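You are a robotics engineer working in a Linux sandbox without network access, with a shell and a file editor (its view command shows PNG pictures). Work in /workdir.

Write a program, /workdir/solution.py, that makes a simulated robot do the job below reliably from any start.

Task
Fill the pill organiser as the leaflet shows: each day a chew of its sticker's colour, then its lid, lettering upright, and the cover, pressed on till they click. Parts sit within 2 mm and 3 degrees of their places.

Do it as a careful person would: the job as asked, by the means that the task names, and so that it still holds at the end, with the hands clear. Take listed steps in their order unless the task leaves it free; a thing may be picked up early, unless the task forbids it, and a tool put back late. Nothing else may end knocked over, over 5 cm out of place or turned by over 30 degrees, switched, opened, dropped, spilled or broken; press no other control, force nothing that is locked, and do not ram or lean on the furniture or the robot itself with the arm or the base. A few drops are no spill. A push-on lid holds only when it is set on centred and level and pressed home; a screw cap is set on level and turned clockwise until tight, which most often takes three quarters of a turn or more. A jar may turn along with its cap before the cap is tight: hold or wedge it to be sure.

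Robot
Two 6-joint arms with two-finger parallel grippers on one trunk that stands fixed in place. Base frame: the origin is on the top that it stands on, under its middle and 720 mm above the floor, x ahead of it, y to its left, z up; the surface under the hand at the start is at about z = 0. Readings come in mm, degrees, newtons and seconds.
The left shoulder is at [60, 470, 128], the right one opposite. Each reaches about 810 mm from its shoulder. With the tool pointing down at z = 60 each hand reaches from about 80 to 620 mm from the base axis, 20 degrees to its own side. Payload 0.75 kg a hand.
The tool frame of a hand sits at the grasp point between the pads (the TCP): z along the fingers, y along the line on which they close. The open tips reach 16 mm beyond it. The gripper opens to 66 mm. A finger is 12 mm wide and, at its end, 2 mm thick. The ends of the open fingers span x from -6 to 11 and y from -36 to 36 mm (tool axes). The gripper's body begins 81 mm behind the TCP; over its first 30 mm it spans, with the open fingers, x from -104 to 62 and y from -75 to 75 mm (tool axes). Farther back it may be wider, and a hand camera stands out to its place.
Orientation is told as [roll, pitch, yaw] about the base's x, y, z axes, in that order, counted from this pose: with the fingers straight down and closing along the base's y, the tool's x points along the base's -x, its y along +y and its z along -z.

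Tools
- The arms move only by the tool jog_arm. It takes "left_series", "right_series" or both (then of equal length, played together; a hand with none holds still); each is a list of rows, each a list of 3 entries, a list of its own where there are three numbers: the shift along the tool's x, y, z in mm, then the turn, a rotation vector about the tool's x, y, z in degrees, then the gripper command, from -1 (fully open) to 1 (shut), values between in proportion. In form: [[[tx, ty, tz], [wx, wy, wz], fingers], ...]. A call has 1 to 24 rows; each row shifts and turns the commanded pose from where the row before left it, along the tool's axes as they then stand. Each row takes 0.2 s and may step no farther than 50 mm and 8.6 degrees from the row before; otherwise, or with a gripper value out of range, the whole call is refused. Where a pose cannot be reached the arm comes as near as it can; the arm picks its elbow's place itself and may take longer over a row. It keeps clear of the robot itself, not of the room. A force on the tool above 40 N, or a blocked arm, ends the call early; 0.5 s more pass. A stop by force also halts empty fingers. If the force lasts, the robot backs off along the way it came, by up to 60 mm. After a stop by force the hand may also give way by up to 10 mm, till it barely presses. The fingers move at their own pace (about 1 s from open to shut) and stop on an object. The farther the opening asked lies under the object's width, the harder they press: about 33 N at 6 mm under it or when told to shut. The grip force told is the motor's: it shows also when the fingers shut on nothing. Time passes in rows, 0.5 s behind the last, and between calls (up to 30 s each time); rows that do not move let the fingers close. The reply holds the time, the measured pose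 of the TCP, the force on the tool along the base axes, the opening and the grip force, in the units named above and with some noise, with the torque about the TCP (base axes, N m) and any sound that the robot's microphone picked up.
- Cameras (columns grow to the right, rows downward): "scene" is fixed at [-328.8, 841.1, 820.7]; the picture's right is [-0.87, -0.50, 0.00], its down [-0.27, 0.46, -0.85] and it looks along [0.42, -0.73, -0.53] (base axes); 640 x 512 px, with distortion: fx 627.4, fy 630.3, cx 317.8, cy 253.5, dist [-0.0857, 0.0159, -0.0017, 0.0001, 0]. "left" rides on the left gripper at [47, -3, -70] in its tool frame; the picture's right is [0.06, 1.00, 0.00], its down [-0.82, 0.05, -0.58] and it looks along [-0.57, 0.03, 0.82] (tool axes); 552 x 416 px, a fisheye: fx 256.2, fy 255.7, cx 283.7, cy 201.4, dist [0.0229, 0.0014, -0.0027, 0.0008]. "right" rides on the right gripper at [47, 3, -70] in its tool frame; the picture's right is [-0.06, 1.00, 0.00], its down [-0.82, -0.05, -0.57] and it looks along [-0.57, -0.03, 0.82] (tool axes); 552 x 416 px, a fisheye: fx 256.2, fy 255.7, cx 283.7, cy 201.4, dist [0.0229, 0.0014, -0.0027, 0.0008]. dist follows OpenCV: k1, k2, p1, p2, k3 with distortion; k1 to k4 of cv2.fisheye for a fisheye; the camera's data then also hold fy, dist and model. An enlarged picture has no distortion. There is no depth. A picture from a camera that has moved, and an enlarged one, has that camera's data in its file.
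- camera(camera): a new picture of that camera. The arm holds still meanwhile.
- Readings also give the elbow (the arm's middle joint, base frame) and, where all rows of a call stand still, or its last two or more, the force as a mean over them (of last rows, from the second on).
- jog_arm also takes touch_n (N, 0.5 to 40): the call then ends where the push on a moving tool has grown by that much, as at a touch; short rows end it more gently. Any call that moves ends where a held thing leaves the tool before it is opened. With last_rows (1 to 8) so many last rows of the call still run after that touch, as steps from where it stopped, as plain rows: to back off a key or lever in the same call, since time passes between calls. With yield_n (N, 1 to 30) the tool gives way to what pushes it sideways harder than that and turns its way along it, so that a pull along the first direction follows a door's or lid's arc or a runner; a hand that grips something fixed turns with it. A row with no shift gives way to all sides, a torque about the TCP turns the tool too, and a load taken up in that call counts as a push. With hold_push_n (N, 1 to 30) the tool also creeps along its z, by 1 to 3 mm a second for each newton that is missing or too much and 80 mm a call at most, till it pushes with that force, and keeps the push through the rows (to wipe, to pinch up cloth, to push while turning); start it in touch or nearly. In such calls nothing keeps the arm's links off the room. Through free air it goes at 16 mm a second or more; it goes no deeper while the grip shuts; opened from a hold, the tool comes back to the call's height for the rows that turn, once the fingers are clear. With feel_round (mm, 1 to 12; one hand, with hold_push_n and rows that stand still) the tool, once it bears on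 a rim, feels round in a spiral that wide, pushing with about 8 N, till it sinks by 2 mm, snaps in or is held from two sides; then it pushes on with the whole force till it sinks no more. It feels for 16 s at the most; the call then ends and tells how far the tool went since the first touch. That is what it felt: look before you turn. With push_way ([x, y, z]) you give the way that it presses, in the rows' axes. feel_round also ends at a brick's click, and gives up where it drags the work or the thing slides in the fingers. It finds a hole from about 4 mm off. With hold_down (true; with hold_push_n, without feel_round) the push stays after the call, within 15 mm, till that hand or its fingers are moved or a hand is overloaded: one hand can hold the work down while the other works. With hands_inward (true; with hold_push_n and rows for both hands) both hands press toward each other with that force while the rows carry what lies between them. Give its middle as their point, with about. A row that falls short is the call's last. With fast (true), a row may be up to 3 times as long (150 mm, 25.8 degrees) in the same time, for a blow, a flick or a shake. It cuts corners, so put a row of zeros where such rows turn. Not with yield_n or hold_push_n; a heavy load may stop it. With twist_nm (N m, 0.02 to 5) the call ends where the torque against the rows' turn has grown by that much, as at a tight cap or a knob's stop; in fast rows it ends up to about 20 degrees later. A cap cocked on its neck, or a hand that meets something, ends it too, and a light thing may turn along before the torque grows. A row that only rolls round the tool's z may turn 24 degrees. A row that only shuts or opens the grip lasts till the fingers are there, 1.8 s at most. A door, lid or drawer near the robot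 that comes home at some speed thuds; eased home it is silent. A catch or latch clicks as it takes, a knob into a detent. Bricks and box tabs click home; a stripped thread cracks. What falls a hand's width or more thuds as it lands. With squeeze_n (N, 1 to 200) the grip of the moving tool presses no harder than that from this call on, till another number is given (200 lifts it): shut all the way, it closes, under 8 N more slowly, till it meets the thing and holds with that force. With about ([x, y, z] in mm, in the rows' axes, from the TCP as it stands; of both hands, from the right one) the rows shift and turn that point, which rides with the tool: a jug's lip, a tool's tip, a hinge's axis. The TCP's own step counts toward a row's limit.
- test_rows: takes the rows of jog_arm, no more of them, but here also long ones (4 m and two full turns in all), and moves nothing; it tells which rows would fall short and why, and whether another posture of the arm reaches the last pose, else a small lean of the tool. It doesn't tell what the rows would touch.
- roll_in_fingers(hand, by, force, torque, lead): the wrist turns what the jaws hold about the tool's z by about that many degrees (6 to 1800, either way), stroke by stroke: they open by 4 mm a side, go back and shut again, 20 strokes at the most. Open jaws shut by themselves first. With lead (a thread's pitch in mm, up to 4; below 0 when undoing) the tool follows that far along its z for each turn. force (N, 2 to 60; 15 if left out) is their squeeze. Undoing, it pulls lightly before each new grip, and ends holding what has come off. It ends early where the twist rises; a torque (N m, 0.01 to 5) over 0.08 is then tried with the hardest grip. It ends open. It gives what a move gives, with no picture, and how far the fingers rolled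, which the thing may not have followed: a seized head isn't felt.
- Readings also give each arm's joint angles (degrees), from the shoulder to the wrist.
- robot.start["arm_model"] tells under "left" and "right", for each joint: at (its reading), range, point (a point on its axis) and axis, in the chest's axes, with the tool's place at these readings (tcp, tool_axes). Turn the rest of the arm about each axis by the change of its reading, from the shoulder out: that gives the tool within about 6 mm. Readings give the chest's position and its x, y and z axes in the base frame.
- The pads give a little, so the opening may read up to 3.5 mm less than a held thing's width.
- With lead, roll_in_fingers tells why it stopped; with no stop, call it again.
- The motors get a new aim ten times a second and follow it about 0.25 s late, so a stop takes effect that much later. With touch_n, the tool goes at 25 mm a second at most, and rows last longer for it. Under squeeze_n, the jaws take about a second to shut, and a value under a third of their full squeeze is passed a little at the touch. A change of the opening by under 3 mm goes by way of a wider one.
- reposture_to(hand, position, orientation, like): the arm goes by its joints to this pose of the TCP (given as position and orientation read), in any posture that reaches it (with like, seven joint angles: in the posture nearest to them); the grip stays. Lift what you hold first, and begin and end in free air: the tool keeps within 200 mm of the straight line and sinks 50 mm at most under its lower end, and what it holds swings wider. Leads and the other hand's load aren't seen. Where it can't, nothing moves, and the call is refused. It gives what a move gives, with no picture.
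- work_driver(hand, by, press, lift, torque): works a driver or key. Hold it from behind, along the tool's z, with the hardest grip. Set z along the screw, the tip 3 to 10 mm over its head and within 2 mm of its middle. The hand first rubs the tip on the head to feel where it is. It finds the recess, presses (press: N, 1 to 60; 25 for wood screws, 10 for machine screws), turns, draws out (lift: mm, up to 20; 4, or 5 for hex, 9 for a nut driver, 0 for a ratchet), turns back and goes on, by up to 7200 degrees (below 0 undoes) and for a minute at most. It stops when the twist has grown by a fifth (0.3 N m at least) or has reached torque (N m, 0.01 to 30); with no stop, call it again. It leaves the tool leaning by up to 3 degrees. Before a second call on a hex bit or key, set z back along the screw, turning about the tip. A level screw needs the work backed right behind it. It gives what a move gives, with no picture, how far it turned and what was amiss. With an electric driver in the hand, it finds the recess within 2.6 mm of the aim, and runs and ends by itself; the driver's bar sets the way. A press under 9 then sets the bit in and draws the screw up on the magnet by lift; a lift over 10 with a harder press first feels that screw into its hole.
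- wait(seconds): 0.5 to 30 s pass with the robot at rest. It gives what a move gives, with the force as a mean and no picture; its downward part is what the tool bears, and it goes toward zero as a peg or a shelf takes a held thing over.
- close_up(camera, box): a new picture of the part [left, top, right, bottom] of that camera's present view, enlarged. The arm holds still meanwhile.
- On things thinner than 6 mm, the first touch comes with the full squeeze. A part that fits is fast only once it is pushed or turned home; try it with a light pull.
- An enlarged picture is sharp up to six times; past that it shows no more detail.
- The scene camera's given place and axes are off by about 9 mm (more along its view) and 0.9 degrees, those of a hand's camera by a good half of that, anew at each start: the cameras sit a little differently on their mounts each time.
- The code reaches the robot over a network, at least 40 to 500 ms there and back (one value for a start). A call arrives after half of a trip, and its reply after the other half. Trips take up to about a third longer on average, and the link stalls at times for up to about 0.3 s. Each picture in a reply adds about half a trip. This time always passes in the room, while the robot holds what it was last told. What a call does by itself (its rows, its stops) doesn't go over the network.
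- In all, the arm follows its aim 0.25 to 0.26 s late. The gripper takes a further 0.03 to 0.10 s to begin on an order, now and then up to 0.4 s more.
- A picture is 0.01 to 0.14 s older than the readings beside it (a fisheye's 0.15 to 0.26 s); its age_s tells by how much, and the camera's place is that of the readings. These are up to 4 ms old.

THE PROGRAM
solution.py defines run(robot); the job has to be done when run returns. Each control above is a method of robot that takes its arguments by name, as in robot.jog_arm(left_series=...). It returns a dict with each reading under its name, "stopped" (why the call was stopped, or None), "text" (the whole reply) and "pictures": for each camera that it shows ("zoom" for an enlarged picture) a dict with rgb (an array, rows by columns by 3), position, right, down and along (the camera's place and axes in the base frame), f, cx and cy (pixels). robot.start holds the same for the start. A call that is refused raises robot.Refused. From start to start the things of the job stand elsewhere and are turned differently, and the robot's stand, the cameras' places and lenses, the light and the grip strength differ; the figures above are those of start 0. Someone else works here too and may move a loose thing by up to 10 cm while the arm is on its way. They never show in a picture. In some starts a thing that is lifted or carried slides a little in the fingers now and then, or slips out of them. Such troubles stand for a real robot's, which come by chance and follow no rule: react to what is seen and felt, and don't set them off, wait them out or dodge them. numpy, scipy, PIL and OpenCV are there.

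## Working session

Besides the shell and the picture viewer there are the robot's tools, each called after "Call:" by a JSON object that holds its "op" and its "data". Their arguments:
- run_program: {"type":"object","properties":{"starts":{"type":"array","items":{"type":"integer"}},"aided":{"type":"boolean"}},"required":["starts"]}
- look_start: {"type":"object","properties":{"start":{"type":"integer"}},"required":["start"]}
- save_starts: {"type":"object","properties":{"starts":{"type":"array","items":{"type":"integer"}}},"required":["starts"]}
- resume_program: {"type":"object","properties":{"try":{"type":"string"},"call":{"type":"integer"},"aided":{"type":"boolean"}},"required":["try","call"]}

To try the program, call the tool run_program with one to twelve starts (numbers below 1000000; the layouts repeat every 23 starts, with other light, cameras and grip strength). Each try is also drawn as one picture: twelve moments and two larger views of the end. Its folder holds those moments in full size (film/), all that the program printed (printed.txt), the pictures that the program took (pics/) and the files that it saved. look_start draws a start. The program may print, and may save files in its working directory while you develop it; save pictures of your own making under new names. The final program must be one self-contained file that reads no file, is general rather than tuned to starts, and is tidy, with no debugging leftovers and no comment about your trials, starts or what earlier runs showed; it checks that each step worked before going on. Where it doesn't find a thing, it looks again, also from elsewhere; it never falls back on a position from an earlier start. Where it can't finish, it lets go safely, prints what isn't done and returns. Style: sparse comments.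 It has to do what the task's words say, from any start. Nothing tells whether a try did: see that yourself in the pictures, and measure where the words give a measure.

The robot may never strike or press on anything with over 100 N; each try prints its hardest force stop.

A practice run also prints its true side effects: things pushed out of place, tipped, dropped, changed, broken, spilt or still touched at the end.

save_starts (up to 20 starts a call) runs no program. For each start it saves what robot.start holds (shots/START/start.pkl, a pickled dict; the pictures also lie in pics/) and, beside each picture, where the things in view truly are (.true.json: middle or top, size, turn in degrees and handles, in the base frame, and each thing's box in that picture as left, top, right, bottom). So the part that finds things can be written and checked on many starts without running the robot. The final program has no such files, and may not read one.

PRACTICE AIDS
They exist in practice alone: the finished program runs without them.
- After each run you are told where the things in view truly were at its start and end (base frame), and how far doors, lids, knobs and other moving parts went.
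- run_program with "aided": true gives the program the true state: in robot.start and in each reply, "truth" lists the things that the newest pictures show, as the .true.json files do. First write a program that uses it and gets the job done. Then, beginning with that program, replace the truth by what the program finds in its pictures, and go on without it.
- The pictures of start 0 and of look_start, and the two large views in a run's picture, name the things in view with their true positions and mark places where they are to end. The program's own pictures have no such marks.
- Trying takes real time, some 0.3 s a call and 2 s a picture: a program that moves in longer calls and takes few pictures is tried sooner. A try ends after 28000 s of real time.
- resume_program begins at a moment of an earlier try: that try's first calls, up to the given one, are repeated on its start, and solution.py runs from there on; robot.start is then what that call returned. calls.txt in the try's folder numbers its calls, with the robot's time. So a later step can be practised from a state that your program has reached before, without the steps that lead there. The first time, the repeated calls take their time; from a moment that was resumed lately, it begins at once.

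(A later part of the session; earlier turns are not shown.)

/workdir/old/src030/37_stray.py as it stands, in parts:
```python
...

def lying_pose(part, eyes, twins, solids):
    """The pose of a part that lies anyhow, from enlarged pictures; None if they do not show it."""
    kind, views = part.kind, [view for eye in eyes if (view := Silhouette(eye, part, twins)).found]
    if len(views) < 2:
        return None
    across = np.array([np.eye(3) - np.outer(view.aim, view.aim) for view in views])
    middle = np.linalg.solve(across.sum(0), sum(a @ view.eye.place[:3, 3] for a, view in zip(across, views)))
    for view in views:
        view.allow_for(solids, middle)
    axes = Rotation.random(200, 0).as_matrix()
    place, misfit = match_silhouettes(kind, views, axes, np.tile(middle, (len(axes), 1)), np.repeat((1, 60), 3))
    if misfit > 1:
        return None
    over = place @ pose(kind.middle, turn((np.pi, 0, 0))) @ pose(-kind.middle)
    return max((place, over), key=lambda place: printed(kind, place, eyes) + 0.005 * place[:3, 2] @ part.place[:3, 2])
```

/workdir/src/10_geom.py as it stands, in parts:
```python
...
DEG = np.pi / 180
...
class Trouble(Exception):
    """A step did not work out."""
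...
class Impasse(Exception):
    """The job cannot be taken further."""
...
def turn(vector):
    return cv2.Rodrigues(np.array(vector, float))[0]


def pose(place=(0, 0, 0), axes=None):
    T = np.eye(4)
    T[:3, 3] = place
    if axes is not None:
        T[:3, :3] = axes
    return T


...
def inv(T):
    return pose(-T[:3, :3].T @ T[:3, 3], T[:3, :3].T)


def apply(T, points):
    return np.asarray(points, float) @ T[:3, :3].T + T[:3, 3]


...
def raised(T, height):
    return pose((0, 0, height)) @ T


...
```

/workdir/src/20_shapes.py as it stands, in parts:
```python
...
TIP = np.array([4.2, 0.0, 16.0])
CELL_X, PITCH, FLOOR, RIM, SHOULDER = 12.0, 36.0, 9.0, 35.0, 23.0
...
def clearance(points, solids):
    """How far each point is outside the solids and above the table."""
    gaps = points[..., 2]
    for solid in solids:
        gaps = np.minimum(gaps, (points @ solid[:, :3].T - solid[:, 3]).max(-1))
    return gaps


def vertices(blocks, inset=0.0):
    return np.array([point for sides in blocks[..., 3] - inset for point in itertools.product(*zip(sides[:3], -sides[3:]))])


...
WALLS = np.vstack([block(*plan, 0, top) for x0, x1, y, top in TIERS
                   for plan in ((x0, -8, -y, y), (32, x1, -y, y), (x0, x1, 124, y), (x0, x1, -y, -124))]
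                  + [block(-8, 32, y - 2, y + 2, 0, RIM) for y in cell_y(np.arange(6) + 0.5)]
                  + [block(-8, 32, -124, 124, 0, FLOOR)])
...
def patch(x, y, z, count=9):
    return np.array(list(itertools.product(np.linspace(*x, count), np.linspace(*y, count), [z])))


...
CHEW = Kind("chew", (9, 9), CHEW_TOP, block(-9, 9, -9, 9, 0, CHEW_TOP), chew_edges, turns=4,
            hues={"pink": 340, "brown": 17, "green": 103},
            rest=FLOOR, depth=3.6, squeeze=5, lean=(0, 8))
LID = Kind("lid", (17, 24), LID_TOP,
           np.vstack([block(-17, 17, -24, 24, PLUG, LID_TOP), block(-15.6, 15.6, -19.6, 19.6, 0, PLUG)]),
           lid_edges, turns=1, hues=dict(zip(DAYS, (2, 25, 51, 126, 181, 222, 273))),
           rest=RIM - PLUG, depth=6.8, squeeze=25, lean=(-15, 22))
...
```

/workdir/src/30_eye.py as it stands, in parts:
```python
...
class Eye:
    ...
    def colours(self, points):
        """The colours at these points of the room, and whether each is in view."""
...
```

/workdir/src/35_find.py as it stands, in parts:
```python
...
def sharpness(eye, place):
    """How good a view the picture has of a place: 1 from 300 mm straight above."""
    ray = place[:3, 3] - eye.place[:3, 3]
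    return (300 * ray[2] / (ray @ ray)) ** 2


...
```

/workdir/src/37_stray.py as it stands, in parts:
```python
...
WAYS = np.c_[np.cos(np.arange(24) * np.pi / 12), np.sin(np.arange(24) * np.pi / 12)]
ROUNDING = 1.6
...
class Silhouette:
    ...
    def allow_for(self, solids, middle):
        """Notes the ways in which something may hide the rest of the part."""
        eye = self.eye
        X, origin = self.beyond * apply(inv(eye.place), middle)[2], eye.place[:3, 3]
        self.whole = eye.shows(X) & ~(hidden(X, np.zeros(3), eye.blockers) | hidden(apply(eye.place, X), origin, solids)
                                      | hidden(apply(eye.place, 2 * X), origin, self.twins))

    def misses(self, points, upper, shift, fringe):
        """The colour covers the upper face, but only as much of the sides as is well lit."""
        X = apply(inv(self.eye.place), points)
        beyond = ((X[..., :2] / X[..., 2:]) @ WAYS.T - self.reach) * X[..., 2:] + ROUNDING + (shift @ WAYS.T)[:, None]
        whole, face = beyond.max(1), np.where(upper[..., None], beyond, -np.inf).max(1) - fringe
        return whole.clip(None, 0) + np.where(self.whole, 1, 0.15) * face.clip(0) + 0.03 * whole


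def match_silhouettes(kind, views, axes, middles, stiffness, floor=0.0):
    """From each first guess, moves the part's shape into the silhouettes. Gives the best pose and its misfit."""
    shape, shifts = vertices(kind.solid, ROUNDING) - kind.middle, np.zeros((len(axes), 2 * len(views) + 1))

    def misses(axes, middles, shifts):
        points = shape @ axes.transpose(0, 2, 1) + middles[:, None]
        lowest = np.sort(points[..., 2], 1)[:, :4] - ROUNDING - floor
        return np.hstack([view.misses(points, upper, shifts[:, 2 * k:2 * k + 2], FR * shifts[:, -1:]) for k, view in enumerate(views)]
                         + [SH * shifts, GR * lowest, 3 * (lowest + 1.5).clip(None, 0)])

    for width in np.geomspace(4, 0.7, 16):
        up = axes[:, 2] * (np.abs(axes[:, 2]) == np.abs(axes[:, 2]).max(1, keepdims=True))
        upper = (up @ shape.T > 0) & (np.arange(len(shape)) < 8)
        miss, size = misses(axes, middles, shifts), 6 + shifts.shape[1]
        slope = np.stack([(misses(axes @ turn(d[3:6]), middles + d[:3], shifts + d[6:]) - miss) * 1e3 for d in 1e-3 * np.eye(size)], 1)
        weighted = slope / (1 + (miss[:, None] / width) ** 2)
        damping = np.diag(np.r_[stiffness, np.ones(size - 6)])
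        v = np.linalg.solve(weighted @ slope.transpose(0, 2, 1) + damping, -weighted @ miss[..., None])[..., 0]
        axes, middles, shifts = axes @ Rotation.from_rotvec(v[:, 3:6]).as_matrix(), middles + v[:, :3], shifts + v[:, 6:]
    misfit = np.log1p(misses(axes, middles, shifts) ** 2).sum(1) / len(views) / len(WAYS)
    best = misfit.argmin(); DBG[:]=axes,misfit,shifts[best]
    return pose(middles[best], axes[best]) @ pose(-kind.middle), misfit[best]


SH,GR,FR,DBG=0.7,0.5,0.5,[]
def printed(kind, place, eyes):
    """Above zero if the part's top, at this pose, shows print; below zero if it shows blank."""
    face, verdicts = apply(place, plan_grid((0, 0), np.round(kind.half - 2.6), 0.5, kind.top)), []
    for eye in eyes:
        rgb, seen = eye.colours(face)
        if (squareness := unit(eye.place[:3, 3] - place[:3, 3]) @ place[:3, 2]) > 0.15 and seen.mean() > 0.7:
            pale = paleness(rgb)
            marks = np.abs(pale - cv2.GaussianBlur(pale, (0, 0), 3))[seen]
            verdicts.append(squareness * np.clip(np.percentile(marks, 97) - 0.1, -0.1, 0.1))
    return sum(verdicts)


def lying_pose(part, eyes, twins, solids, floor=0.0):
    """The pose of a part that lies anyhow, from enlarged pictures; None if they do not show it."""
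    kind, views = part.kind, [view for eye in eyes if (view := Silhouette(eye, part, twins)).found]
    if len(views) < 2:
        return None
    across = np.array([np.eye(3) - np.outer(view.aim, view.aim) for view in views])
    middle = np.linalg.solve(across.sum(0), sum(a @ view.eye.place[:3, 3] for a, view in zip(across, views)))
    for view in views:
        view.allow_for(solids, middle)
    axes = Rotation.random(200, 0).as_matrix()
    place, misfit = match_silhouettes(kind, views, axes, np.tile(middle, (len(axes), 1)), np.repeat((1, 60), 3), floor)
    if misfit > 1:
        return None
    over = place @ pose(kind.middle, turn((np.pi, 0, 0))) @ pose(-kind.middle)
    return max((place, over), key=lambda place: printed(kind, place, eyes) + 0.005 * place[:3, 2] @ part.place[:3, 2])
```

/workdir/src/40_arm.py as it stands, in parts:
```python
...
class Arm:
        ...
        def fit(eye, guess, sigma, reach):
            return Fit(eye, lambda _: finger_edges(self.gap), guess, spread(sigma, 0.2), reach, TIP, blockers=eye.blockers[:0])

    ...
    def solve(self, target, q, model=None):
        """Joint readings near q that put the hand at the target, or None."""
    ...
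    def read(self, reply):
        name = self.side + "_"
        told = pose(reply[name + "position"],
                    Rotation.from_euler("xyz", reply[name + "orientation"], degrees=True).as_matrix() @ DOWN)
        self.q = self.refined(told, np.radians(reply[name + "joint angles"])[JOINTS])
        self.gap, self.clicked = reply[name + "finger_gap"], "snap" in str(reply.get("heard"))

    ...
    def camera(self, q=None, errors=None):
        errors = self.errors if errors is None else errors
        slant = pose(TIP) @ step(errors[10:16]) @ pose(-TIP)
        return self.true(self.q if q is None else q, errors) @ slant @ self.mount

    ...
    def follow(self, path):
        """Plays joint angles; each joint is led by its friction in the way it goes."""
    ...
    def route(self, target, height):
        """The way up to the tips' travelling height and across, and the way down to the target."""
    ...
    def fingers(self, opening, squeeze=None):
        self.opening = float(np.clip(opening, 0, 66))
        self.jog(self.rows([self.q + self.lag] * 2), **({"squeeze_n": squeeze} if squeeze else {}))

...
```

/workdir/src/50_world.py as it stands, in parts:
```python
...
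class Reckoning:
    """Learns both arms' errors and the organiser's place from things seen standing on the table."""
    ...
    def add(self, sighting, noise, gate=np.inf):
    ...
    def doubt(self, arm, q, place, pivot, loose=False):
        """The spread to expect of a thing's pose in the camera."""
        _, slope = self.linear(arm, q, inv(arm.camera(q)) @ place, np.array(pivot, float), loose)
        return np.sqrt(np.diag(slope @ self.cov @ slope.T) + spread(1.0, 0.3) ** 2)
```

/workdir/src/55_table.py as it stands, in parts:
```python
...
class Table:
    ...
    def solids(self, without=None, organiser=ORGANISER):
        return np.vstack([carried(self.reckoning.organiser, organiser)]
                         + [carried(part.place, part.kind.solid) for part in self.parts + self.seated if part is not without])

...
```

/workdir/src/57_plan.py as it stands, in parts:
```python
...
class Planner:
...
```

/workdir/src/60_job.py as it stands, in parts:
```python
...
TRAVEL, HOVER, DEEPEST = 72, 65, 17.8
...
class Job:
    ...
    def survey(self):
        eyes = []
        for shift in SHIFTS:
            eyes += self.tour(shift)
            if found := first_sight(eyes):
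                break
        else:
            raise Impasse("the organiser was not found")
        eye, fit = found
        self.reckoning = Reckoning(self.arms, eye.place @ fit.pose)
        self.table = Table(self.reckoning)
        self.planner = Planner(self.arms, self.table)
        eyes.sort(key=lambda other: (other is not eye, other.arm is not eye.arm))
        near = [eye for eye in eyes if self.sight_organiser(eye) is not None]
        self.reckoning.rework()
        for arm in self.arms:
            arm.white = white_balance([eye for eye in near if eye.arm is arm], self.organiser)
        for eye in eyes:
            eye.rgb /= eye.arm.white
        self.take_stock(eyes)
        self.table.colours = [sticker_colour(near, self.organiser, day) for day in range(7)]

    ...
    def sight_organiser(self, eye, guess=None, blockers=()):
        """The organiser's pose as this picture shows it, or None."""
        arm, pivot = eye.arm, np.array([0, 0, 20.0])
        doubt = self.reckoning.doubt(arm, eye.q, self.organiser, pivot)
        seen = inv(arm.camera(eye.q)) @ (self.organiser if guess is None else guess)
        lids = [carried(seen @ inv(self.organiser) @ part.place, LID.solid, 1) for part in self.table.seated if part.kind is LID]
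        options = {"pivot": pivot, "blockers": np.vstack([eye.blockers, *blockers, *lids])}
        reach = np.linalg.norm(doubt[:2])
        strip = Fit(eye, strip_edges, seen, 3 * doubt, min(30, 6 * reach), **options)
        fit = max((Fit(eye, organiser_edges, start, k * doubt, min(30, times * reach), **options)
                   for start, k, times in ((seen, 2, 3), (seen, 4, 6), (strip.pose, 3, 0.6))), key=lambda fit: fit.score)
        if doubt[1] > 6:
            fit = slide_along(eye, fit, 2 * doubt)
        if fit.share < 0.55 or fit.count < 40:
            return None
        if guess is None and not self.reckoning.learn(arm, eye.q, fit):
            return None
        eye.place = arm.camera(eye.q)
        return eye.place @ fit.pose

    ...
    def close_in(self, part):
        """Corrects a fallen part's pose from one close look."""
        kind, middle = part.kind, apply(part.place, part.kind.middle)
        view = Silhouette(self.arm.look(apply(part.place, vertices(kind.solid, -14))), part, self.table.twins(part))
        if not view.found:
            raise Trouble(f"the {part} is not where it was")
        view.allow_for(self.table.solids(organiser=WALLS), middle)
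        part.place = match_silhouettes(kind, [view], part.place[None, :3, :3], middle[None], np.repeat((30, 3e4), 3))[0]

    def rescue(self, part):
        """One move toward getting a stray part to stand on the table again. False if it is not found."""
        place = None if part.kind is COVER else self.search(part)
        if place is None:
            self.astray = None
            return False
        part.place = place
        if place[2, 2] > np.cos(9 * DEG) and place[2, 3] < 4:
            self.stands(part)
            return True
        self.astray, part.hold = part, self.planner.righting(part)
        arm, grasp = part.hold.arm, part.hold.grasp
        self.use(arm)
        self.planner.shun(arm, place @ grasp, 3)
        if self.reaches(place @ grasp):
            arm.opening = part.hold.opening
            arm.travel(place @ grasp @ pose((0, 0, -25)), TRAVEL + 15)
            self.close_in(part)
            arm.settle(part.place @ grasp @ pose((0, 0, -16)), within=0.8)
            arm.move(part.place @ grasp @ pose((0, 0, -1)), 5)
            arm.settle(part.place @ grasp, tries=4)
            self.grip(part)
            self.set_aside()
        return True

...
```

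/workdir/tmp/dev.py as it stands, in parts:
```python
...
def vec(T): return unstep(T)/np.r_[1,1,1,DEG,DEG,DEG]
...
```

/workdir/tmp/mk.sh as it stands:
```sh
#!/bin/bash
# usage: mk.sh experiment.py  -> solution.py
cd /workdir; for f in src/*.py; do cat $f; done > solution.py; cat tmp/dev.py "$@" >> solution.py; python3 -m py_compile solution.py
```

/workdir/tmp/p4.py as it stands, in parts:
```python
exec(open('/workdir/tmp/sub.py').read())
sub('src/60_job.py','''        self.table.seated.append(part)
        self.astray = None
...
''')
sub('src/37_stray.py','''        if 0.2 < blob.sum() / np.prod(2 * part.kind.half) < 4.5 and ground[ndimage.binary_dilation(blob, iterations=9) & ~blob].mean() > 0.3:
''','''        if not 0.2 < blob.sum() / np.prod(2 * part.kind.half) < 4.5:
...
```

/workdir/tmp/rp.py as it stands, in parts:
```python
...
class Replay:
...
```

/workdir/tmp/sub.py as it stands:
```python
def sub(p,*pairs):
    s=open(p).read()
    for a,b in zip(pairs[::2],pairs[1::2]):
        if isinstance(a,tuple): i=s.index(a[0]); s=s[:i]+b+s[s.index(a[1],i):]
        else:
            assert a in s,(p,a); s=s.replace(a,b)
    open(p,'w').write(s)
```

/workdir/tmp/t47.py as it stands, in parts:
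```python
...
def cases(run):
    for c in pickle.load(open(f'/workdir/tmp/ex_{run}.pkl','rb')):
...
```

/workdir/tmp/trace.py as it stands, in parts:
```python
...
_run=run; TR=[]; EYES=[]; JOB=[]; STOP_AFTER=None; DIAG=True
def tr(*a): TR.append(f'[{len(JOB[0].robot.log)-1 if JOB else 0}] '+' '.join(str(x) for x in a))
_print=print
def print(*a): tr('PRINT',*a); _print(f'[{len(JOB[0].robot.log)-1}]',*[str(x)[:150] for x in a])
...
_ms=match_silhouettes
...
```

```bash
cd /workdir && python3 - <<'EOF'
exec(open('/workdir/tmp/sub.py').read())
sub('src/37_stray.py',
('    def misses(self, points, upper','def printed'),'''    def misses(self, points, upper, shift, fringe):
        """The colour covers the upper face but for a fringe, and as much of the sides as is well lit."""
        X = apply(inv(self.eye.place), points)
        beyond = ((X[..., :2] / X[..., 2:]) @ WAYS.T - self.reach) * X[..., 2:] + ROUNDING + (shift @ WAYS.T)[:, None]
        whole, face = beyond.max(1), np.where(upper[..., None], beyond, -np.inf).max(1) - fringe
        return whole.clip(None, 0) + np.where(self.whole, 1, 0.15) * face.clip(0) + 0.03 * whole


def match_silhouettes(kind, views, solids, axes, middle, stiffness):
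    """From each first guess, moves the part's shape into the silhouettes. Gives the best pose and its misfit."""
    plumb = np.r_[middle[:2], 0] + np.arange(max(middle[2] - 3, 1))[:, None] * (0, 0, 1)
    support = plumb[clearance(plumb, solids) <= 0, 2].max()
    shape, middles = vertices(kind.solid, ROUNDING) - kind.middle, np.tile(middle, (len(axes), 1))
    slack = np.zeros((len(axes), 2 * len(views) + 1))
    for view in views:
        view.allow_for(solids, middle)

    def misses(axes, middles, slack):
        points = shape @ axes.transpose(0, 2, 1) + middles[:, None]
        lowest = np.sort(points[..., 2], 1)[:, :4] - ROUNDING
        return np.hstack([view.misses(points, upper, slack[:, 2 * k:2 * k + 2], 0.4 * slack[:, -1:]) for k, view in enumerate(views)]
                         + [0.7 * slack, 0.5 * (lowest - support), 3 * (lowest + 1.5).clip(None, 0)])

    damping = np.diag(np.r_[stiffness, np.ones(slack.shape[1])])
    for width in np.geomspace(4, 0.7, 16):
        up = axes[:, 2] * (np.abs(axes[:, 2]) == np.abs(axes[:, 2]).max(1, keepdims=True))
        upper = (up @ shape.T > 0) & (np.arange(len(shape)) < 8)
        miss = misses(axes, middles, slack)
        slope = 1e3 * np.stack([misses(axes @ turn(d[3:6]), middles + d[:3], slack + d[6:]) - miss
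                                for d in 1e-3 * np.eye(len(damping))], 1)
        weighted = slope / (1 + (miss[:, None] / width) ** 2)
        v = np.linalg.solve(weighted @ slope.transpose(0, 2, 1) + damping, -weighted @ miss[..., None])[..., 0]
        axes, middles, slack = axes @ Rotation.from_rotvec(v[:, 3:6]).as_matrix(), middles + v[:, :3], slack + v[:, 6:]
    misfit = np.log1p(misses(axes, middles, slack) ** 2).sum(1) / len(views) / len(WAYS)
    best = misfit.argmin()
    return pose(middles[best], axes[best]) @ pose(-kind.middle), misfit[best]


''',"def lying_pose(part, eyes, twins, solids, floor=0.0):","def lying_pose(part, eyes, twins, solids):",
('    for view in views:\n        view.allow_for(solids, middle)\n    axes = Rot','    over = place'),'''    place, misfit = match_silhouettes(kind, views, solids, Rotation.random(200, 0).as_matrix(), middle, np.repeat((1, 60), 3))
    if misfit > 0.6:
        return None
''')
sub('src/60_job.py',
('        view.allow_for(self.table.solids(organiser=WALLS), middle)','    def rescue'),'''        part.place, _ = match_silhouettes(kind, [view], self.table.solids(organiser=WALLS), part.place[None, :3, :3],
                                          middle, np.repeat((30, 3e4), 3))

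''')
EOF
cat > tmp/t48.py <<'EOF'
import sys
A=sys.argv[1:]; exec(open('/workdir/tmp/t47.py').read().split("if __name__")[0])
np.set_printoptions(precision=1); _ms=match_silhouettes; M=[]
def match_silhouettes(*a): r=_ms(*a); M[:]=[r[1]]; return r
for run in A[0].split(','):
  for k,c in enumerate(cases(run)):
    if not c['eyes']: continue
    t0=time.time(); part=c['part']; M[:]=[]
    r=lying_pose(part,c['eyes'],c['twins'],c['solids'])
    if r is None: print(run,k,None,M); continue
    m=apply(r,part.kind.middle); t=min(c['truth'],key=lambda t:np.linalg.norm(t['centre']-m),default=dict(centre=m*0))
    tilt=round(np.degrees(np.arccos(r[2,2])))
    if len(A)>1 or abs(tilt-t.get('tilt',0))>5: print(run,k,'misfit %.2f'%M[0],'tilt',tilt,t.get('tilt'),'err',m-t['centre'],'print %.3f'%printed(part.kind,r,c['eyes']),round(time.time()-t0,1))
EOF
python3 tmp/t48.py 030_start3,030_start7 > tmp/o1.txt & python3 tmp/t48.py 030_start6,030_start12; wait; cat tmp/o1.txt
cat > tmp/t50.py <<'EOF'
# replays the survey of runs and prints each picture's chosen organiser fit
src=open('/workdir/tmp/rp.py').read().split('R=Replay')[0]
exec(src)
def flush(): EYES.clear()
_learn=Reckoning.learn
def learn(s,arm,q,fit,loose=False):
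    d=s.doubt(arm,q,s.organiser,fit.pivot); off=vec(pose(-fit.pivot)@inv(s.organiser)@arm.camera(q)@fit.pose@pose(fit.pivot))
    r=_learn(s,arm,q,fit,loose); OUT.append(f'   {arm.side} {r} share {fit.share:.2f} count {fit.count} score {fit.score:.0f} off {off} doubt {d/np.r_[1,1,1,DEG,DEG,DEG]}'); return r
Reckoning.learn=learn
def stop(*a): raise Done
Planner.plan=stop
for run in sys.argv[2:]:
    JOB.clear(); OUT=[]; NT[0]=0
    R=Replay(pickle.load(open(f'/workdir/runs/{run}/log.pkl','rb')),200)
    try: _run(R)
    except Done: pass
    J=JOB[0]
    if not J.table: _print(run,'no survey',len(R.log)); continue
    _print(run,vec(J.organiser)[[0,1,5]],len(J.table.parts),len(OUT))
    if sys.argv[1]=='v': _print('\n'.join(OUT))
EOF
cd /tmp/w1; python3 /workdir/tmp/t50.py v 030_start7 029_start7 030_start3 030_start12 028_start29 028_start31
```

```text
030_start12 7 misfit 0.05 tilt 83 180 err [-2.6 -3.4  2. ] print 0.032 0.4
030_start7 1 misfit 0.45 tilt 14 0 err [-12.2  -7.7  41.2] print 0.268 0.4
030_start7 3 None []
030_start7 4 misfit 0.45 tilt 14 0 err [-12.6  -8.2  42.1] print 0.267 0.3
030_start7 5 None []
030_start7 6 None []
030_start7 7 None [np.float64(4.765538184344744)]
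030_start7 8 None [np.float64(5.281621420276532)]
030_start7 11 misfit 0.47 tilt 61 0 err [-12.3  -7.3  43. ] print 0.122 0.3
030_start7 12 misfit 0.48 tilt 49 0 err [-13.1  -7.5  43. ] print 0.183 0.3
030_start7 [ 310.6 -187.4    1.1] 18 10
   right True share 0.95 count 1035 score 423 off [-1.7 -5.1 -3.3  2.1  1.1 -0.3] doubt [43.  43.3 12.4  2.7  2.5 10.3]
   right True share 0.98 count 836 score 378 off [-0.4 -1.1  0.7  0.1  0.1 -0.1] doubt [5.8 4.3 1.9 0.8 0.9 0.4]
   right True share 0.91 count 992 score 403 off [ 1.7  0.5 -0.6  0.  -0.  -0.3] doubt [1.4 2.2 1.5 0.5 0.5 0.4]
   right True share 0.97 count 685 score 323 off [ 0.6 -0.2 -1.4  0.1 -0.1  0.1] doubt [1.6 1.8 1.3 0.4 0.4 0.3]
   right True share 0.97 count 370 score 174 off [ 1.1  0.1 -0.9  0.2  0.3 -0.2] doubt [1.5 1.5 3.1 0.5 0.4 0.3]
   right True share 1.00 count 687 score 326 off [-1.   0.5  2.6  0.1 -0.   0. ] doubt [1.6 1.5 1.5 0.4 0.4 0.3]
   right True share 0.99 count 367 score 173 off [ 0.4  0.3  1.   0.2  0.1 -0. ] doubt [1.2 1.2 1.5 0.3 0.4 0.3]
   left True share 0.72 count 74 score 25 off [ 22.6   0.3 -56.    5.3  -1.8   5.6] doubt [22.4 16.9 25.   2.9  2.3  2.6]
   left True share 0.89 count 706 score 313 off [-34.2  17.2  31.   -2.3   4.7  -0.6] doubt [5.8 5.3 7.4 0.8 1.3 0.8]
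   left True share 0.68 count 561 score 186 off [ -8.1  -4.4 -11.5   0.5   0.5   0.1] doubt [2.2 2.9 4.9 0.5 0.6 0.4]
029_start7 [ 316.4 -190.5   -0.1] 15 12
   right True share 0.95 count 1037 score 424 off [-1.7 -5.1 -3.3  2.1  1.1 -0.3] doubt [43.  43.3 12.4  2.7  2.5 10.3]
   right True share 0.98 count 844 score 380 off [-0.4 -1.2  0.4  0.   0.2 -0.1] doubt [5.8 4.3 1.9 0.8 0.9 0.4]
   right True share 0.90 count 982 score 395 off [ 2.3 -0.1 -0.2  0.  -0.3 -0.5] doubt [1.4 2.2 1.6 0.5 0.5 0.4]
   right True share 0.97 count 686 score 323 off [ 0.4  0.4 -0.5  0.3 -0.3 -0. ] doubt [1.6 1.8 1.3 0.4 0.4 0.3]
   right True share 0.97 count 376 score 178 off [ 0.5  0.5 -1.2  0.1  0.3 -0.1] doubt [1.5 1.5 3.1 0.5 0.4 0.3]
   right True share 1.00 count 686 score 325 off [-0.7  0.3  2.   0.1 -0.1  0.1] doubt [1.6 1.5 1.5 0.4 0.4 0.3]
   right True share 0.98 count 319 score 144 off [0.6 0.5 1.4 0.2 0.1 0.1] doubt [1.2 1.2 1.5 0.3 0.4 0.3]
   left True share 0.89 count 794 score 336 off [-3.6  4.1  8.5 -1.2  2.2  2.5] doubt [25.9 17.5 24.9  2.6  2.5  2.7]
   left True share 0.99 count 934 score 401 off [-1.  -0.4  3.3 -0.7 -0.   0.1] doubt [2.2 2.8 4.  0.6 0.8 0.5]
   left True share 0.89 count 707 score 311 off [ 1.4 -4.1  1.3 -0.7  0.8  0. ] doubt [1.7 2.6 3.6 0.5 0.4 0.3]
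   left True share 0.72 count 612 score 206 off [ 2.2 -4.2 -5.4 -0.3  1.5 -0. ] doubt [1.8 1.4 4.3 0.4 0.4 0.3]
   left True share 0.92 count 78 score 24 off [-0.   0.5 -1.2 -0.1 -0.   0. ] doubt [1.5 1.7 2.4 0.4 0.4 0.3]
030_start3 [317.4 -92.4  -0.1] 16 13
   right True share 0.96 count 996 score 425 off [-2.  -9.4 -1.5  1.7  0.6 -0. ] doubt [43.5 43.3 15.1  2.7  2.5 10.3]
   right True share 0.93 count 792 score 355 off [-1.8  0.2  0.3  0.3 -0.4  0.2] doubt [5.5 4.3 1.9 0.8 1.  0.4]
   right True share 0.95 count 989 score 430 off [ 2.1  0.7  0.2  0.1 -0.5 -0.3] doubt [1.5 2.2 1.7 0.5 0.5 0.4]
   right True share 0.86 count 476 score 213 off [ 0.7  1.4 -3.2 -0.1  0.5  0.1] doubt [1.7 1.8 1.4 0.4 0.4 0.3]
   right True share 0.79 count 297 score 138 off [3.  1.5 2.6 0.2 0.6 0.1] doubt [1.5 1.5 3.3 0.5 0.4 0.3]
   right True share 0.95 count 468 score 213 off [-1.6  1.3 -1.1 -0.2 -0.3  0.1] doubt [1.7 1.5 1.6 0.4 0.4 0.3]
   right True share 0.79 count 152 score 72 off [ 1.3  1.5  1.7  0.2 -0.3  0. ] doubt [1.3 1.3 1.7 0.3 0.4 0.3]
   left True share 0.91 count 382 score 180 off [ 9.7 11.9 -5.4  2.  -2.5  3.7] doubt [20.2 16.9 20.8  2.9  2.3  2.7]
   left True share 0.92 count 810 score 359 off [-2.4 -0.   1.2  0.2 -0.1 -0.2] doubt [2.8 3.1 2.7 0.7 1.  0.5]
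   left True share 0.94 count 1060 score 465 off [ 0.4  0.2  0.3 -0.   0.5  0. ] doubt [1.7 2.  1.9 0.5 0.5 0.4]
   left True share 0.77 count 303 score 139 off [ 3.1 -1.1 -1.1 -0.1  0.5 -0. ] doubt [1.4 2.2 2.9 0.4 0.4 0.3]
   left True share 0.67 count 492 score 174 off [ 2.5 -1.7 -2.7  0.   0.9  0.2] doubt [1.6 1.3 3.2 0.4 0.4 0.3]
   left True share 0.79 count 564 score 214 off [-0.9 -0.6 -1.2 -0.2 -1.3  0.2] doubt [1.4 1.3 1.6 0.3 0.4 0.3]
030_start12 [314.5 -91.6  -0.3] 16 12
   right True share 0.94 count 983 score 414 off [ 2.1 -0.8  2.5  3.1  0.9 -0.1] doubt [43.5 43.3 15.   2.8  2.4 10.3]
   right True share 0.97 count 774 score 349 off [ 7.8  3.9  1.8  0.6 -0.8  0.5] doubt [5.7 4.4 1.9 0.8 1.  0.5]
   right True share 0.92 count 995 score 413 off [ 1.1 -0.6 -1.1 -0.1  0.  -0.2] doubt [1.5 2.3 1.7 0.6 0.5 0.4]
   right True share 0.97 count 696 score 322 off [ 1.5 -0.6  0.   0.1  0.3 -0.1] doubt [1.7 1.8 1.4 0.4 0.4 0.3]
   right True share 0.85 count 539 score 233 off [ 2.8  1.1 -4.8  0.4  0.9  0.1] doubt [1.4 1.5 3.2 0.5 0.4 0.3]
   right True share 0.95 count 519 score 234 off [-1.1  0.5 -0.2 -0.2 -0.   0. ] doubt [1.7 1.5 1.6 0.4 0.4 0.3]
   left True share 0.95 count 454 score 202 off [-2.   8.8 -2.9  0.1 -2.2  2.2] doubt [20.  16.8 20.9  2.9  2.3  2.6]
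   left True share 0.96 count 892 score 389 off [-0.4  0.6  2.5  0.1  0.2 -0.3] doubt [2.7 3.1 2.6 0.7 0.9 0.5]
   left True share 0.89 count 942 score 393 off [ 2.8 -0.4 -0.2 -0.5  0.6  0.2] doubt [1.6 2.  1.8 0.5 0.5 0.4]
   left True share 0.96 count 537 score 261 off [ 2.2  0.9 -3.2 -0.   0.2  0. ] doubt [1.5 2.1 2.9 0.4 0.4 0.3]
   left True share 0.90 count 723 score 324 off [ 2.5 -2.5  4.5  0.2  0.6  0.2] doubt [1.6 1.2 3.2 0.4 0.4 0.3]
   left True share 0.97 count 427 score 182 off [ 1.8 -1.9 -1.9 -0.  -0.9  0.1] doubt [1.4 1.3 1.6 0.3 0.4 0.3]
028_start29 [321.5 -86.7   0.8] 15 13
   right True share 0.90 count 979 score 393 off [ 9.7 -0.6  4.4  0.9  4.1 -0.3] doubt [43.4 43.2 14.1  2.7  2.6 10.3]
   right True share 0.82 count 614 score 249 off [-10.9  -7.2  -0.4  -0.7   1.3  -0.1] doubt [6.  4.  1.7 0.8 0.9 0.4]
   right True share 0.87 count 806 score 342 off [ 1.3  1.1  1.4  0.3 -0.2 -0.1] doubt [1.5 2.4 1.6 0.6 0.5 0.4]
   right True share 0.86 count 611 score 282 off [ 0.8 -0.5 -0.5  0.3  2.1 -0.1] doubt [1.6 1.8 1.4 0.4 0.4 0.3]
   right True share 0.67 count 432 score 166 off [ 4.   3.1 -5.7  0.9  2.   0.6] doubt [1.4 1.4 3.3 0.5 0.4 0.3]
   right True share 0.85 count 115 score 47 off [ 0.  -0.9  0.3  0.2  0.   0.1] doubt [1.7 1.6 1.6 0.4 0.4 0.3]
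   right True share 0.84 count 150 score 75 off [-0.   0.8  1.7  0.1  0.1 -0. ] doubt [1.3 1.3 1.8 0.3 0.4 0.3]
   left True share 0.91 count 472 score 213 off [-19.   -7.4   4.1  -1.8  -0.4  -2.8] doubt [19.8 16.9 20.8  2.9  2.3  2.6]
   left True share 0.91 count 797 score 350 off [ 0.6  2.2  1.4 -0.  -0.9 -0.1] doubt [2.6 2.9 2.4 0.7 0.9 0.5]
   left True share 0.96 count 1016 score 443 off [ 0.8 -0.2  0.3 -0.4  0.4  0. ] doubt [1.6 1.9 1.8 0.5 0.5 0.4]
   left True share 0.95 count 729 score 347 off [ 2.3 -1.6 -1.1 -0.5  0.8 -0. ] doubt [1.4 2.1 2.9 0.4 0.4 0.3]
   left True share 0.68 count 489 score 177 off [ 2.3 -4.4 -4.1 -0.4  1.3  0. ] doubt [1.6 1.3 3.  0.4 0.4 0.3]
   left True share 0.96 count 536 score 244 off [-0.8  0.5 -2.2  0.2 -0.5 -0. ] doubt [1.3 1.3 1.5 0.3 0.4 0.3]
028_start31 [316.9 -41.3  -0.4] 14 13
   right True share 0.94 count 997 score 408 off [-2.4  2.8 -1.3  0.3 -1.4 -0.5] doubt [43.7 43.3 16.3  2.7  2.5 10.3]
   right True share 0.96 count 781 score 348 off [ 3.1  2.9 -0.5  0.4  0.4 -0. ] doubt [5.6 4.5 2.2 0.8 0.9 0.4]
   right True share 0.89 count 962 score 368 off [ 1.7  1.4  0.1  0.3 -0.  -0. ] doubt [1.5 2.2 1.8 0.5 0.5 0.4]
   right True share 0.96 count 620 score 286 off [ 0.8  0.7  0.8  0.1  0.4 -0.1] doubt [1.6 1.7 1.5 0.4 0.4 0.3]
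   right True share 0.83 count 532 score 224 off [ 1.7  1.8 -2.6  0.2  0.8  0.1] doubt [1.4 1.5 3.5 0.5 0.4 0.3]
   right True share 0.99 count 523 score 238 off [-0.8  1.2 -1.5 -0.2 -0.2  0.1] doubt [1.7 1.5 1.7 0.4 0.4 0.3]
   right True share 0.84 count 254 score 117 off [ 0.6  2.  -1.9 -0.1  0.9 -0.1] doubt [1.2 1.3 1.7 0.3 0.4 0.3]
   left True share 0.95 count 594 score 274 off [ 2.3  5.1  1.   0.1  0.5 -0.6] doubt [19.4 16.9 18.5  2.9  2.3  2.7]
   left True share 0.85 count 752 score 307 off [ 1.7 -1.8  0.9  0.4  1.1  0.3] doubt [2.7 3.  2.1 0.7 0.9 0.5]
   left True share 0.87 count 921 score 364 off [ 1.4 -0.9  0.6 -0.5  0.6  0.2] doubt [1.5 2.  1.6 0.5 0.5 0.4]
   left True share 0.79 count 381 score 154 off [ 2.7 -0.2  0.6 -0.3  0.7 -0.1] doubt [1.4 2.  2.5 0.4 0.4 0.3]
   left True share 0.69 count 530 score 187 off [ 2.1 -4.8 -9.1 -0.5  1.8 -0.3] doubt [1.6 1.3 3.1 0.4 0.4 0.3]
   left True share 0.84 count 602 score 225 off [-0.9 -1.2 -2.6  0.1  0.6  0.1] doubt [1.3 1.3 1.5 0.3 0.4 0.3]
```

```bash
cd /workdir && python3 - <<'EOF'
exec(open('/workdir/tmp/sub.py').read())
sub('src/60_job.py',
"        eyes.sort(key=lambda other: (other is not eye, other.arm is not eye.arm))\n",
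"""        plan = apply(self.organiser, patch((-40, 40), (-130, 130), RIM))
        eyes.sort(key=lambda other: (other is not eye, other.arm is not eye.arm,
                                     -other.colours(plan)[1].mean() * sharpness(other, self.organiser)))
""","fit.count < 40:","fit.count < (40 if reach < 6 else 250):")
EOF
cd /tmp/w1; python3 /workdir/tmp/t50.py v 030_start7 > o2.txt & python3 /workdir/tmp/t50.py q 030_start3 030_start12 030_start6 028_start29 028_start31 028_start30 ; wait;  python3 /workdir/tmp/t50.py q 028_start32 028_start33 028_start34 028_start35 028_start36; cat o2.txt
```

```text
030_start3 [317.5 -92.3  -0.1] 16 13
030_start12 [314.7 -91.8  -0.4] 15 12
030_start6 [320.5 -86.    0.9] 15 13
028_start29 [321.5 -86.7   0.8] 16 13
028_start31 [317.  -41.3  -0.4] 14 13
028_start30 [ 316.3 -190.8   -0.1] 16 13
028_start32 [318.  -91.2   0. ] 15 13
028_start33 [269.1 -43.3  -0.2] 16 12
028_start34 [321.6 -87.7   0.5] 16 13
028_start35 [315.  -92.1  -0.5] 17 13
028_start36 [316.8 -44.5  -0.4] 16 13
030_start7 [ 316.6 -190.6   -0.2] 16 13
   right True share 0.95 count 1035 score 423 off [-1.7 -5.1 -3.3  2.1  1.1 -0.3] doubt [43.  43.3 12.4  2.7  2.5 10.3]
   right True share 0.91 count 990 score 401 off [ 2.1  0.4  0.  -0.  -0.1 -0.3] doubt [2.3 2.4 2.1 0.9 1.  0.4]
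   right True share 0.98 count 836 score 378 off [-2.2 -0.7  0.9  0.2  0.1  0.1] doubt [4.  3.1 1.3 0.4 0.5 0.3]
   right True share 0.97 count 685 score 323 off [ 0.5 -0.2 -1.4  0.1 -0.1  0.1] doubt [1.6 1.8 1.3 0.4 0.4 0.3]
   right True share 1.00 count 687 score 326 off [-0.6  0.7  2.3  0.1 -0.1  0. ] doubt [2.  1.6 1.6 0.4 0.4 0.3]
   right True share 0.97 count 370 score 174 off [ 1.7 -0.5 -0.8  0.1  0.3 -0.2] doubt [1.2 1.4 2.8 0.5 0.4 0.3]
   right True share 0.99 count 367 score 173 off [ 0.4  0.3  1.   0.2  0.1 -0. ] doubt [1.2 1.2 1.5 0.3 0.4 0.3]
   left True share 0.99 count 911 score 389 off [-0.9  8.9  5.1 -1.2  2.5  2.9] doubt [20.8 16.9 25.5  2.9  2.3  2.6]
   left True share 0.88 count 811 score 331 off [ 0.2  0.1 -3.8  0.4  0.6  0.1] doubt [3.  2.7 2.6 0.5 0.7 0.4]
   left True share 0.90 count 713 score 320 off [ 1.2 -3.9  1.6 -0.6  0.7  0.1] doubt [1.7 2.6 3.6 0.5 0.4 0.3]
   left True share 0.99 count 84 score 43 off [-0.6 -1.6  0.4 -0.   0.4  0.3] doubt [1.6 1.6 2.  0.5 0.5 0.3]
   left True share 0.71 count 602 score 203 off [ 2.2 -1.4 -4.3 -0.   0.8 -0.1] doubt [1.6 1.3 3.5 0.4 0.4 0.3]
   left True share 0.91 count 68 score 20 off [ 0.2  0.7 -1.8 -0.1 -0.  -0. ] doubt [1.4 1.4 1.9 0.3 0.4 0.3]
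```

```bash
cd /workdir && cat > tmp/drop.py <<'EOF'
MAXREC=14; MAXT=4
DROPPED=set(); NRES=collections.Counter()
def SETUP(job):
    global rng
    rng=np.random.default_rng(int(abs(job.robot.start['left_position'][0]*10+job.robot.start['right_position'][1]*1000)))
    job.steps=[(LID,int(rng.integers(0,2))),(CHEW,3),(LID,int(rng.integers(5,7))),(CHEW,2),(LID,3)]
_carry=Job.carry
def carry(s,place,above):
    key=s.steps[0]
    if key in DROPPED: return _carry(s,place,above)
    DROPPED.add(key); arm=s.arm
    across,down=arm.route(raised(place,above)@inv(s.held.grip),TRAVEL)
    k=max(2,int(rng.uniform(.15,.9)*len(across)))
    arm.follow(across[:k]); tr('INJECT',s.held,apply(arm.hand,TIP)); arm.opening=min(66,arm.gap+6); arm.run(across[k:]+down); arm.fingers(0)
    raise Trouble('slipped out (injected)')
Job.carry=carry
_rescue=Job.rescue
def rescue(s,part):
    NRES[s.steps[0]]+=1
    if len(s.robot.log)>800: raise KeyboardInterrupt('too many calls')
    try:
        if NRES[s.steps[0]]>5: raise Impasse('too many rescues')
        return _rescue(s,part)
    except Impasse as e:
        print('SKIPPED',e); s.steps.pop(0); s.astray=None; return True
Job.rescue=rescue
EOF
tmp/mk.sh tmp/trace.py tmp/drop.py; rm -rf old/src031; cp -r src old/src031
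```

```text
(no output)
```

Call:
{"op": "run_program", "data": {"starts": [3,6,7,12], "aided": true}}

```text
start 3: the program ran to its end; ended at 1334 s after 621 calls; force stops 0; side effects: none; picture: runs/031_start3/film.png
truly, at the start (base frame, mm): calcium chew middle [474.0, 76.0, 7.0], turned -106.0 degrees; iron chew middle [278.0, 166.0, 7.0], turned 156.0 degrees; calcium chew middle [282.0, 105.0, 7.0], turned 42.0 degrees; zinc chew middle [195.0, 193.0, 7.0], turned 18.0 degrees; iron chew middle [118.0, 1.0, 7.0], turned 18.0 degrees; calcium chew middle [504.0, 22.0, 7.0], turned -105.0 degrees; zinc chew middle [208.0, -129.0, 7.0], turned 134.0 degrees; monday lid middle [287.0, -445.0, 8.0], turned 38.0 degrees; tuesday lid middle [278.0, -355.0, 8.0], turned 165.0 degrees; wednesday lid middle [153.0, -63.0, 8.0], turned 161.0 degrees; thursday lid middle [376.0, -288.0, 8.0], turned 21.0 degrees; friday lid middle [382.0, -420.0, 8.0], turned -81.0 degrees; saturday lid middle [518.0, -270.0, 8.0], turned -88.0 degrees; sunday lid middle [195.0, -190.0, 8.0], turned -145.0 degrees; organiser cover middle [433.0, -96.0, 13.0], turned -95.0 degrees; pill organiser middle [318.0, -90.0, 20.0], turned -90.0 degrees
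truly, at the end (base frame, mm): calcium chew middle [474.0, 76.0, 7.0], turned -106.0 degrees; iron chew middle [278.0, 166.0, 7.0], turned 156.0 degrees; calcium chew middle [328.0, -53.0, 16.0], turned 0.0 degrees; zinc chew middle [195.0, 193.0, 7.0], turned 18.0 degrees; iron chew middle [118.0, 1.0, 7.0], turned 18.0 degrees; calcium chew middle [504.0, 22.0, 7.0], turned -105.0 degrees; zinc chew middle [329.0, -90.0, 16.0], turned -90.0 degrees; monday lid middle [287.0, -445.0, 8.0], turned 38.0 degrees; tuesday lid middle [329.0, -18.0, 37.0], turned -90.0 degrees; wednesday lid middle [153.0, -63.0, 8.0], turned 161.0 degrees; thursday lid middle [329.0, -90.0, 37.0], turned -90.0 degrees; friday lid middle [382.0, -420.0, 8.0], turned -81.0 degrees; saturday lid middle [329.0, -162.0, 37.0], turned -90.0 degrees; sunday lid middle [195.0, -190.0, 8.0], turned -145.0 degrees; organiser cover middle [433.0, -96.0, 12.0], turned -95.0 degrees; lane divider middle [377.0, 443.0, 30.0], turned -90.0 degrees
[82] Trying again: slipped out (injected)
[149] Trying again: slipped out (injected)
[279] Trying again: slipped out (injected)
[349] Trying again: slipped out (injected)
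[542] Trying again: slipped out (injected)
[621] The organiser is filled and closed.
i3:0.7/0.1 c3:0.8/0.1 i2:1.0/0.9 c2:0.7/0.9 left 0 calls 622 clock 1333.5 real 1432 MB 445

start 6: the program ran to its end; ended at 1145 s after 528 calls; force stops 0; side effects: none; picture: runs/031_start6/film.png
truly, at the start (base frame, mm): calcium chew middle [388.0, 91.0, 7.0], turned 165.0 degrees; iron chew middle [144.0, -17.0, 7.0], turned 88.0 degrees; calcium chew middle [463.0, 87.0, 7.0], turned 34.0 degrees; zinc chew middle [166.0, 263.0, 7.0], turned 71.0 degrees; iron chew middle [325.0, 134.0, 7.0], turned 43.0 degrees; calcium chew middle [421.0, 130.0, 7.0], turned 47.0 degrees; zinc chew middle [415.0, 174.0, 7.0], turned 154.0 degrees; monday lid middle [55.0, -215.0, 8.0], turned -59.0 degrees; tuesday lid middle [386.0, -530.0, 8.0], turned -49.0 degrees; wednesday lid middle [196.0, -103.0, 8.0], turned 176.0 degrees; thursday lid middle [354.0, -258.0, 8.0], turned 110.0 degrees; friday lid middle [294.0, -366.0, 8.0], turned 21.0 degrees; saturday lid middle [563.0, -359.0, 8.0], turned 1.0 degrees; sunday lid middle [193.0, -198.0, 8.0], turned -150.0 degrees; organiser cover middle [448.0, -83.0, 13.0], turned -90.0 degrees; pill organiser middle [318.0, -90.0, 20.0], turned -90.0 degrees
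truly, at the end (base frame, mm): calcium chew middle [388.0, 91.0, 7.0], turned 165.0 degrees; iron chew middle [144.0, -17.0, 7.0], turned 88.0 degrees; calcium chew middle [463.0, 87.0, 7.0], turned 34.0 degrees; zinc chew middle [166.0, 263.0, 7.0], turned 71.0 degrees; iron chew middle [325.0, 134.0, 7.0], turned 43.0 degrees; calcium chew middle [329.0, -54.0, 16.0], turned -90.0 degrees; zinc chew middle [329.0, -88.0, 16.0], turned 180.0 degrees; monday lid middle [55.0, -215.0, 8.0], turned -59.0 degrees; tuesday lid middle [329.0, -17.0, 38.0], turned -90.0 degrees; wednesday lid middle [196.0, -103.0, 8.0], turned 176.0 degrees; thursday lid middle [329.0, -89.0, 37.0], turned -90.0 degrees; friday lid middle [294.0, -366.0, 8.0], turned 21.0 degrees; saturday lid middle [563.0, -359.0, 8.0], turned 1.0 degrees; sunday lid middle [329.0, -197.0, 37.0], turned -90.0 degrees; organiser cover middle [449.0, -83.0, 13.0], turned -90.0 degrees; lane divider middle [377.0, 407.0, 30.0], turned -90.0 degrees
[63] Trying again: slipped out (injected)
[155] Trying again: slipped out (injected)
[236] Trying again: slipped out (injected)
[260] Trying again: the Sunday lid is not where it was
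[305] Trying again: slipped out (injected)
[406] Trying again: slipped out (injected)
[528] The organiser is filled and closed.
i3:1.2/0.4 c3:0.9/0.4 i2:0.8/0.1 c2:1.0/0.3 left 0 calls 529 clock 1144.9 real 1270 MB 403

start 7: the program ran to its end; ended at 828 s after 417 calls; force stops 0; side effects: none; picture: runs/031_start7/film.png
truly, at the start (base frame, mm): calcium chew middle [380.0, 68.0, 7.0], turned 1.0 degrees; iron chew middle [180.0, -50.0, 7.0], turned -69.0 degrees; calcium chew middle [259.0, 42.0, 7.0], turned 169.0 degrees; zinc chew middle [218.0, -41.0, 7.0], turned -96.0 degrees; iron chew middle [460.0, 56.0, 7.0], turned 36.0 degrees; calcium chew middle [196.0, -242.0, 7.0], turned 178.0 degrees; zinc chew middle [303.0, 27.0, 7.0], turned 180.0 degrees; monday lid middle [215.0, -408.0, 8.0], turned -22.0 degrees; tuesday lid middle [196.0, -140.0, 8.0], turned -168.0 degrees; wednesday lid middle [330.0, -399.0, 8.0], turned -47.0 degrees; thursday lid middle [260.0, -510.0, 8.0], turned -113.0 degrees; friday lid middle [480.0, -511.0, 8.0], turned 43.0 degrees; saturday lid middle [130.0, -175.0, 8.0], turned -161.0 degrees; sunday lid middle [338.0, -521.0, 8.0], turned 56.0 degrees; organiser cover middle [416.0, -206.0, 13.0], turned -93.0 degrees; lane divider middle [377.0, 379.0, 30.0], turned -90.0 degrees
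truly, at the end (base frame, mm): calcium chew middle [380.0, 68.0, 7.0], turned 1.0 degrees; iron chew middle [180.0, -50.0, 7.0], turned -69.0 degrees; calcium chew middle [331.0, -154.0, 16.0], turned -90.0 degrees; zinc chew middle [218.0, -41.0, 7.0], turned -96.0 degrees; iron chew middle [460.0, 56.0, 7.0], turned 36.0 degrees; calcium chew middle [196.0, -242.0, 7.0], turned 178.0 degrees; monday lid middle [215.0, -408.0, 8.0], turned -22.0 degrees; tuesday lid middle [331.0, -117.0, 37.0], turned -90.0 degrees; wednesday lid middle [330.0, -399.0, 8.0], turned -47.0 degrees; thursday lid middle [331.0, -189.0, 37.0], turned -90.0 degrees; friday lid middle [480.0, -511.0, 8.0], turned 43.0 degrees; saturday lid middle [331.0, -261.0, 37.0], turned -90.0 degrees; sunday lid middle [338.0, -521.0, 8.0], turned 56.0 degrees; organiser cover middle [417.0, -206.0, 13.0], turned -93.0 degrees; price ticket middle [230.0, 380.0, 29.0], turned -90.0 degrees; lane divider middle [377.0, 379.0, 30.0], turned -90.0 degrees
[62] Trying again: slipped out (injected)
[121] Trying again: slipped out (injected)
[212] Trying again: slipped out (injected)
[266] Trying again: slipped out (injected)
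[337] Trying again: slipped out (injected)
[417] The organiser is filled and closed.
i3:0.7/0.5 c3:0.5/0.3 i2:0.2/0.2 c2:0.3/0.3 left 0 calls 418 clock 827.4 real 966 MB 407

start 12: the program ran to its end; ended at 947 s after 525 calls; force stops 0; side effects: none; picture: runs/031_start12/film.png
truly, at the start (base frame, mm): calcium chew middle [485.0, -35.0, 7.0], turned -35.0 degrees; iron chew middle [231.0, -191.0, 7.0], turned -112.0 degrees; calcium chew middle [479.0, 150.0, 7.0], turned 156.0 degrees; zinc chew middle [259.0, 152.0, 7.0], turned 116.0 degrees; iron chew middle [392.0, 125.0, 7.0], turned 86.0 degrees; calcium chew middle [186.0, 159.0, 7.0], turned -52.0 degrees; zinc chew middle [178.0, -117.0, 7.0], turned -145.0 degrees; monday lid middle [354.0, -439.0, 8.0], turned 15.0 degrees; tuesday lid middle [193.0, -461.0, 8.0], turned -69.0 degrees; wednesday lid middle [48.0, -275.0, 8.0], turned -40.0 degrees; thursday lid middle [195.0, -369.0, 8.0], turned 37.0 degrees; friday lid middle [411.0, -392.0, 8.0], turned -1.0 degrees; saturday lid middle [395.0, -305.0, 8.0], turned -14.0 degrees; sunday lid middle [164.0, -258.0, 8.0], turned -28.0 degrees; organiser cover middle [424.0, -82.0, 13.0], turned -90.0 degrees; pill organiser middle [318.0, -90.0, 20.0], turned -90.0 degrees
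truly, at the end (base frame, mm): calcium chew middle [485.0, -35.0, 7.0], turned -35.0 degrees; iron chew middle [231.0, -191.0, 7.0], turned -112.0 degrees; calcium chew middle [331.0, -53.0, 16.0], turned -180.0 degrees; zinc chew middle [259.0, 152.0, 7.0], turned 116.0 degrees; iron chew middle [392.0, 125.0, 7.0], turned 86.0 degrees; calcium chew middle [256.0, 31.0, 7.0], turned 20.0 degrees; monday lid middle [331.0, 19.0, 37.0], turned -90.0 degrees; tuesday lid middle [193.0, -461.0, 8.0], turned -69.0 degrees; wednesday lid middle [48.0, -275.0, 8.0], turned -40.0 degrees; thursday lid middle [331.0, -89.0, 37.0], turned -90.0 degrees; friday lid middle [411.0, -392.0, 8.0], turned -1.0 degrees; saturday lid middle [395.0, -305.0, 8.0], turned -14.0 degrees; sunday lid middle [331.0, -197.0, 37.0], turned -90.0 degrees; organiser cover middle [424.0, -82.0, 13.0], turned -90.0 degrees; price ticket middle [230.0, 392.0, 29.0], turned -90.0 degrees; lane divider middle [377.0, 407.0, 30.0], turned -90.0 degrees
[59] Trying again: slipped out (injected)
[212] Trying again: slipped out (injected)
[347] Trying again: slipped out (injected)
[405] Trying again: slipped out (injected)
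[474] Trying again: slipped out (injected)
[525] The organiser is filled and closed.
i3:0.4/0.0 c3:0.6/0.2 i2:0.7/0.5 c2:0.8/0.1 left 0 calls 526 clock 946.6 real 1114 MB 427
```

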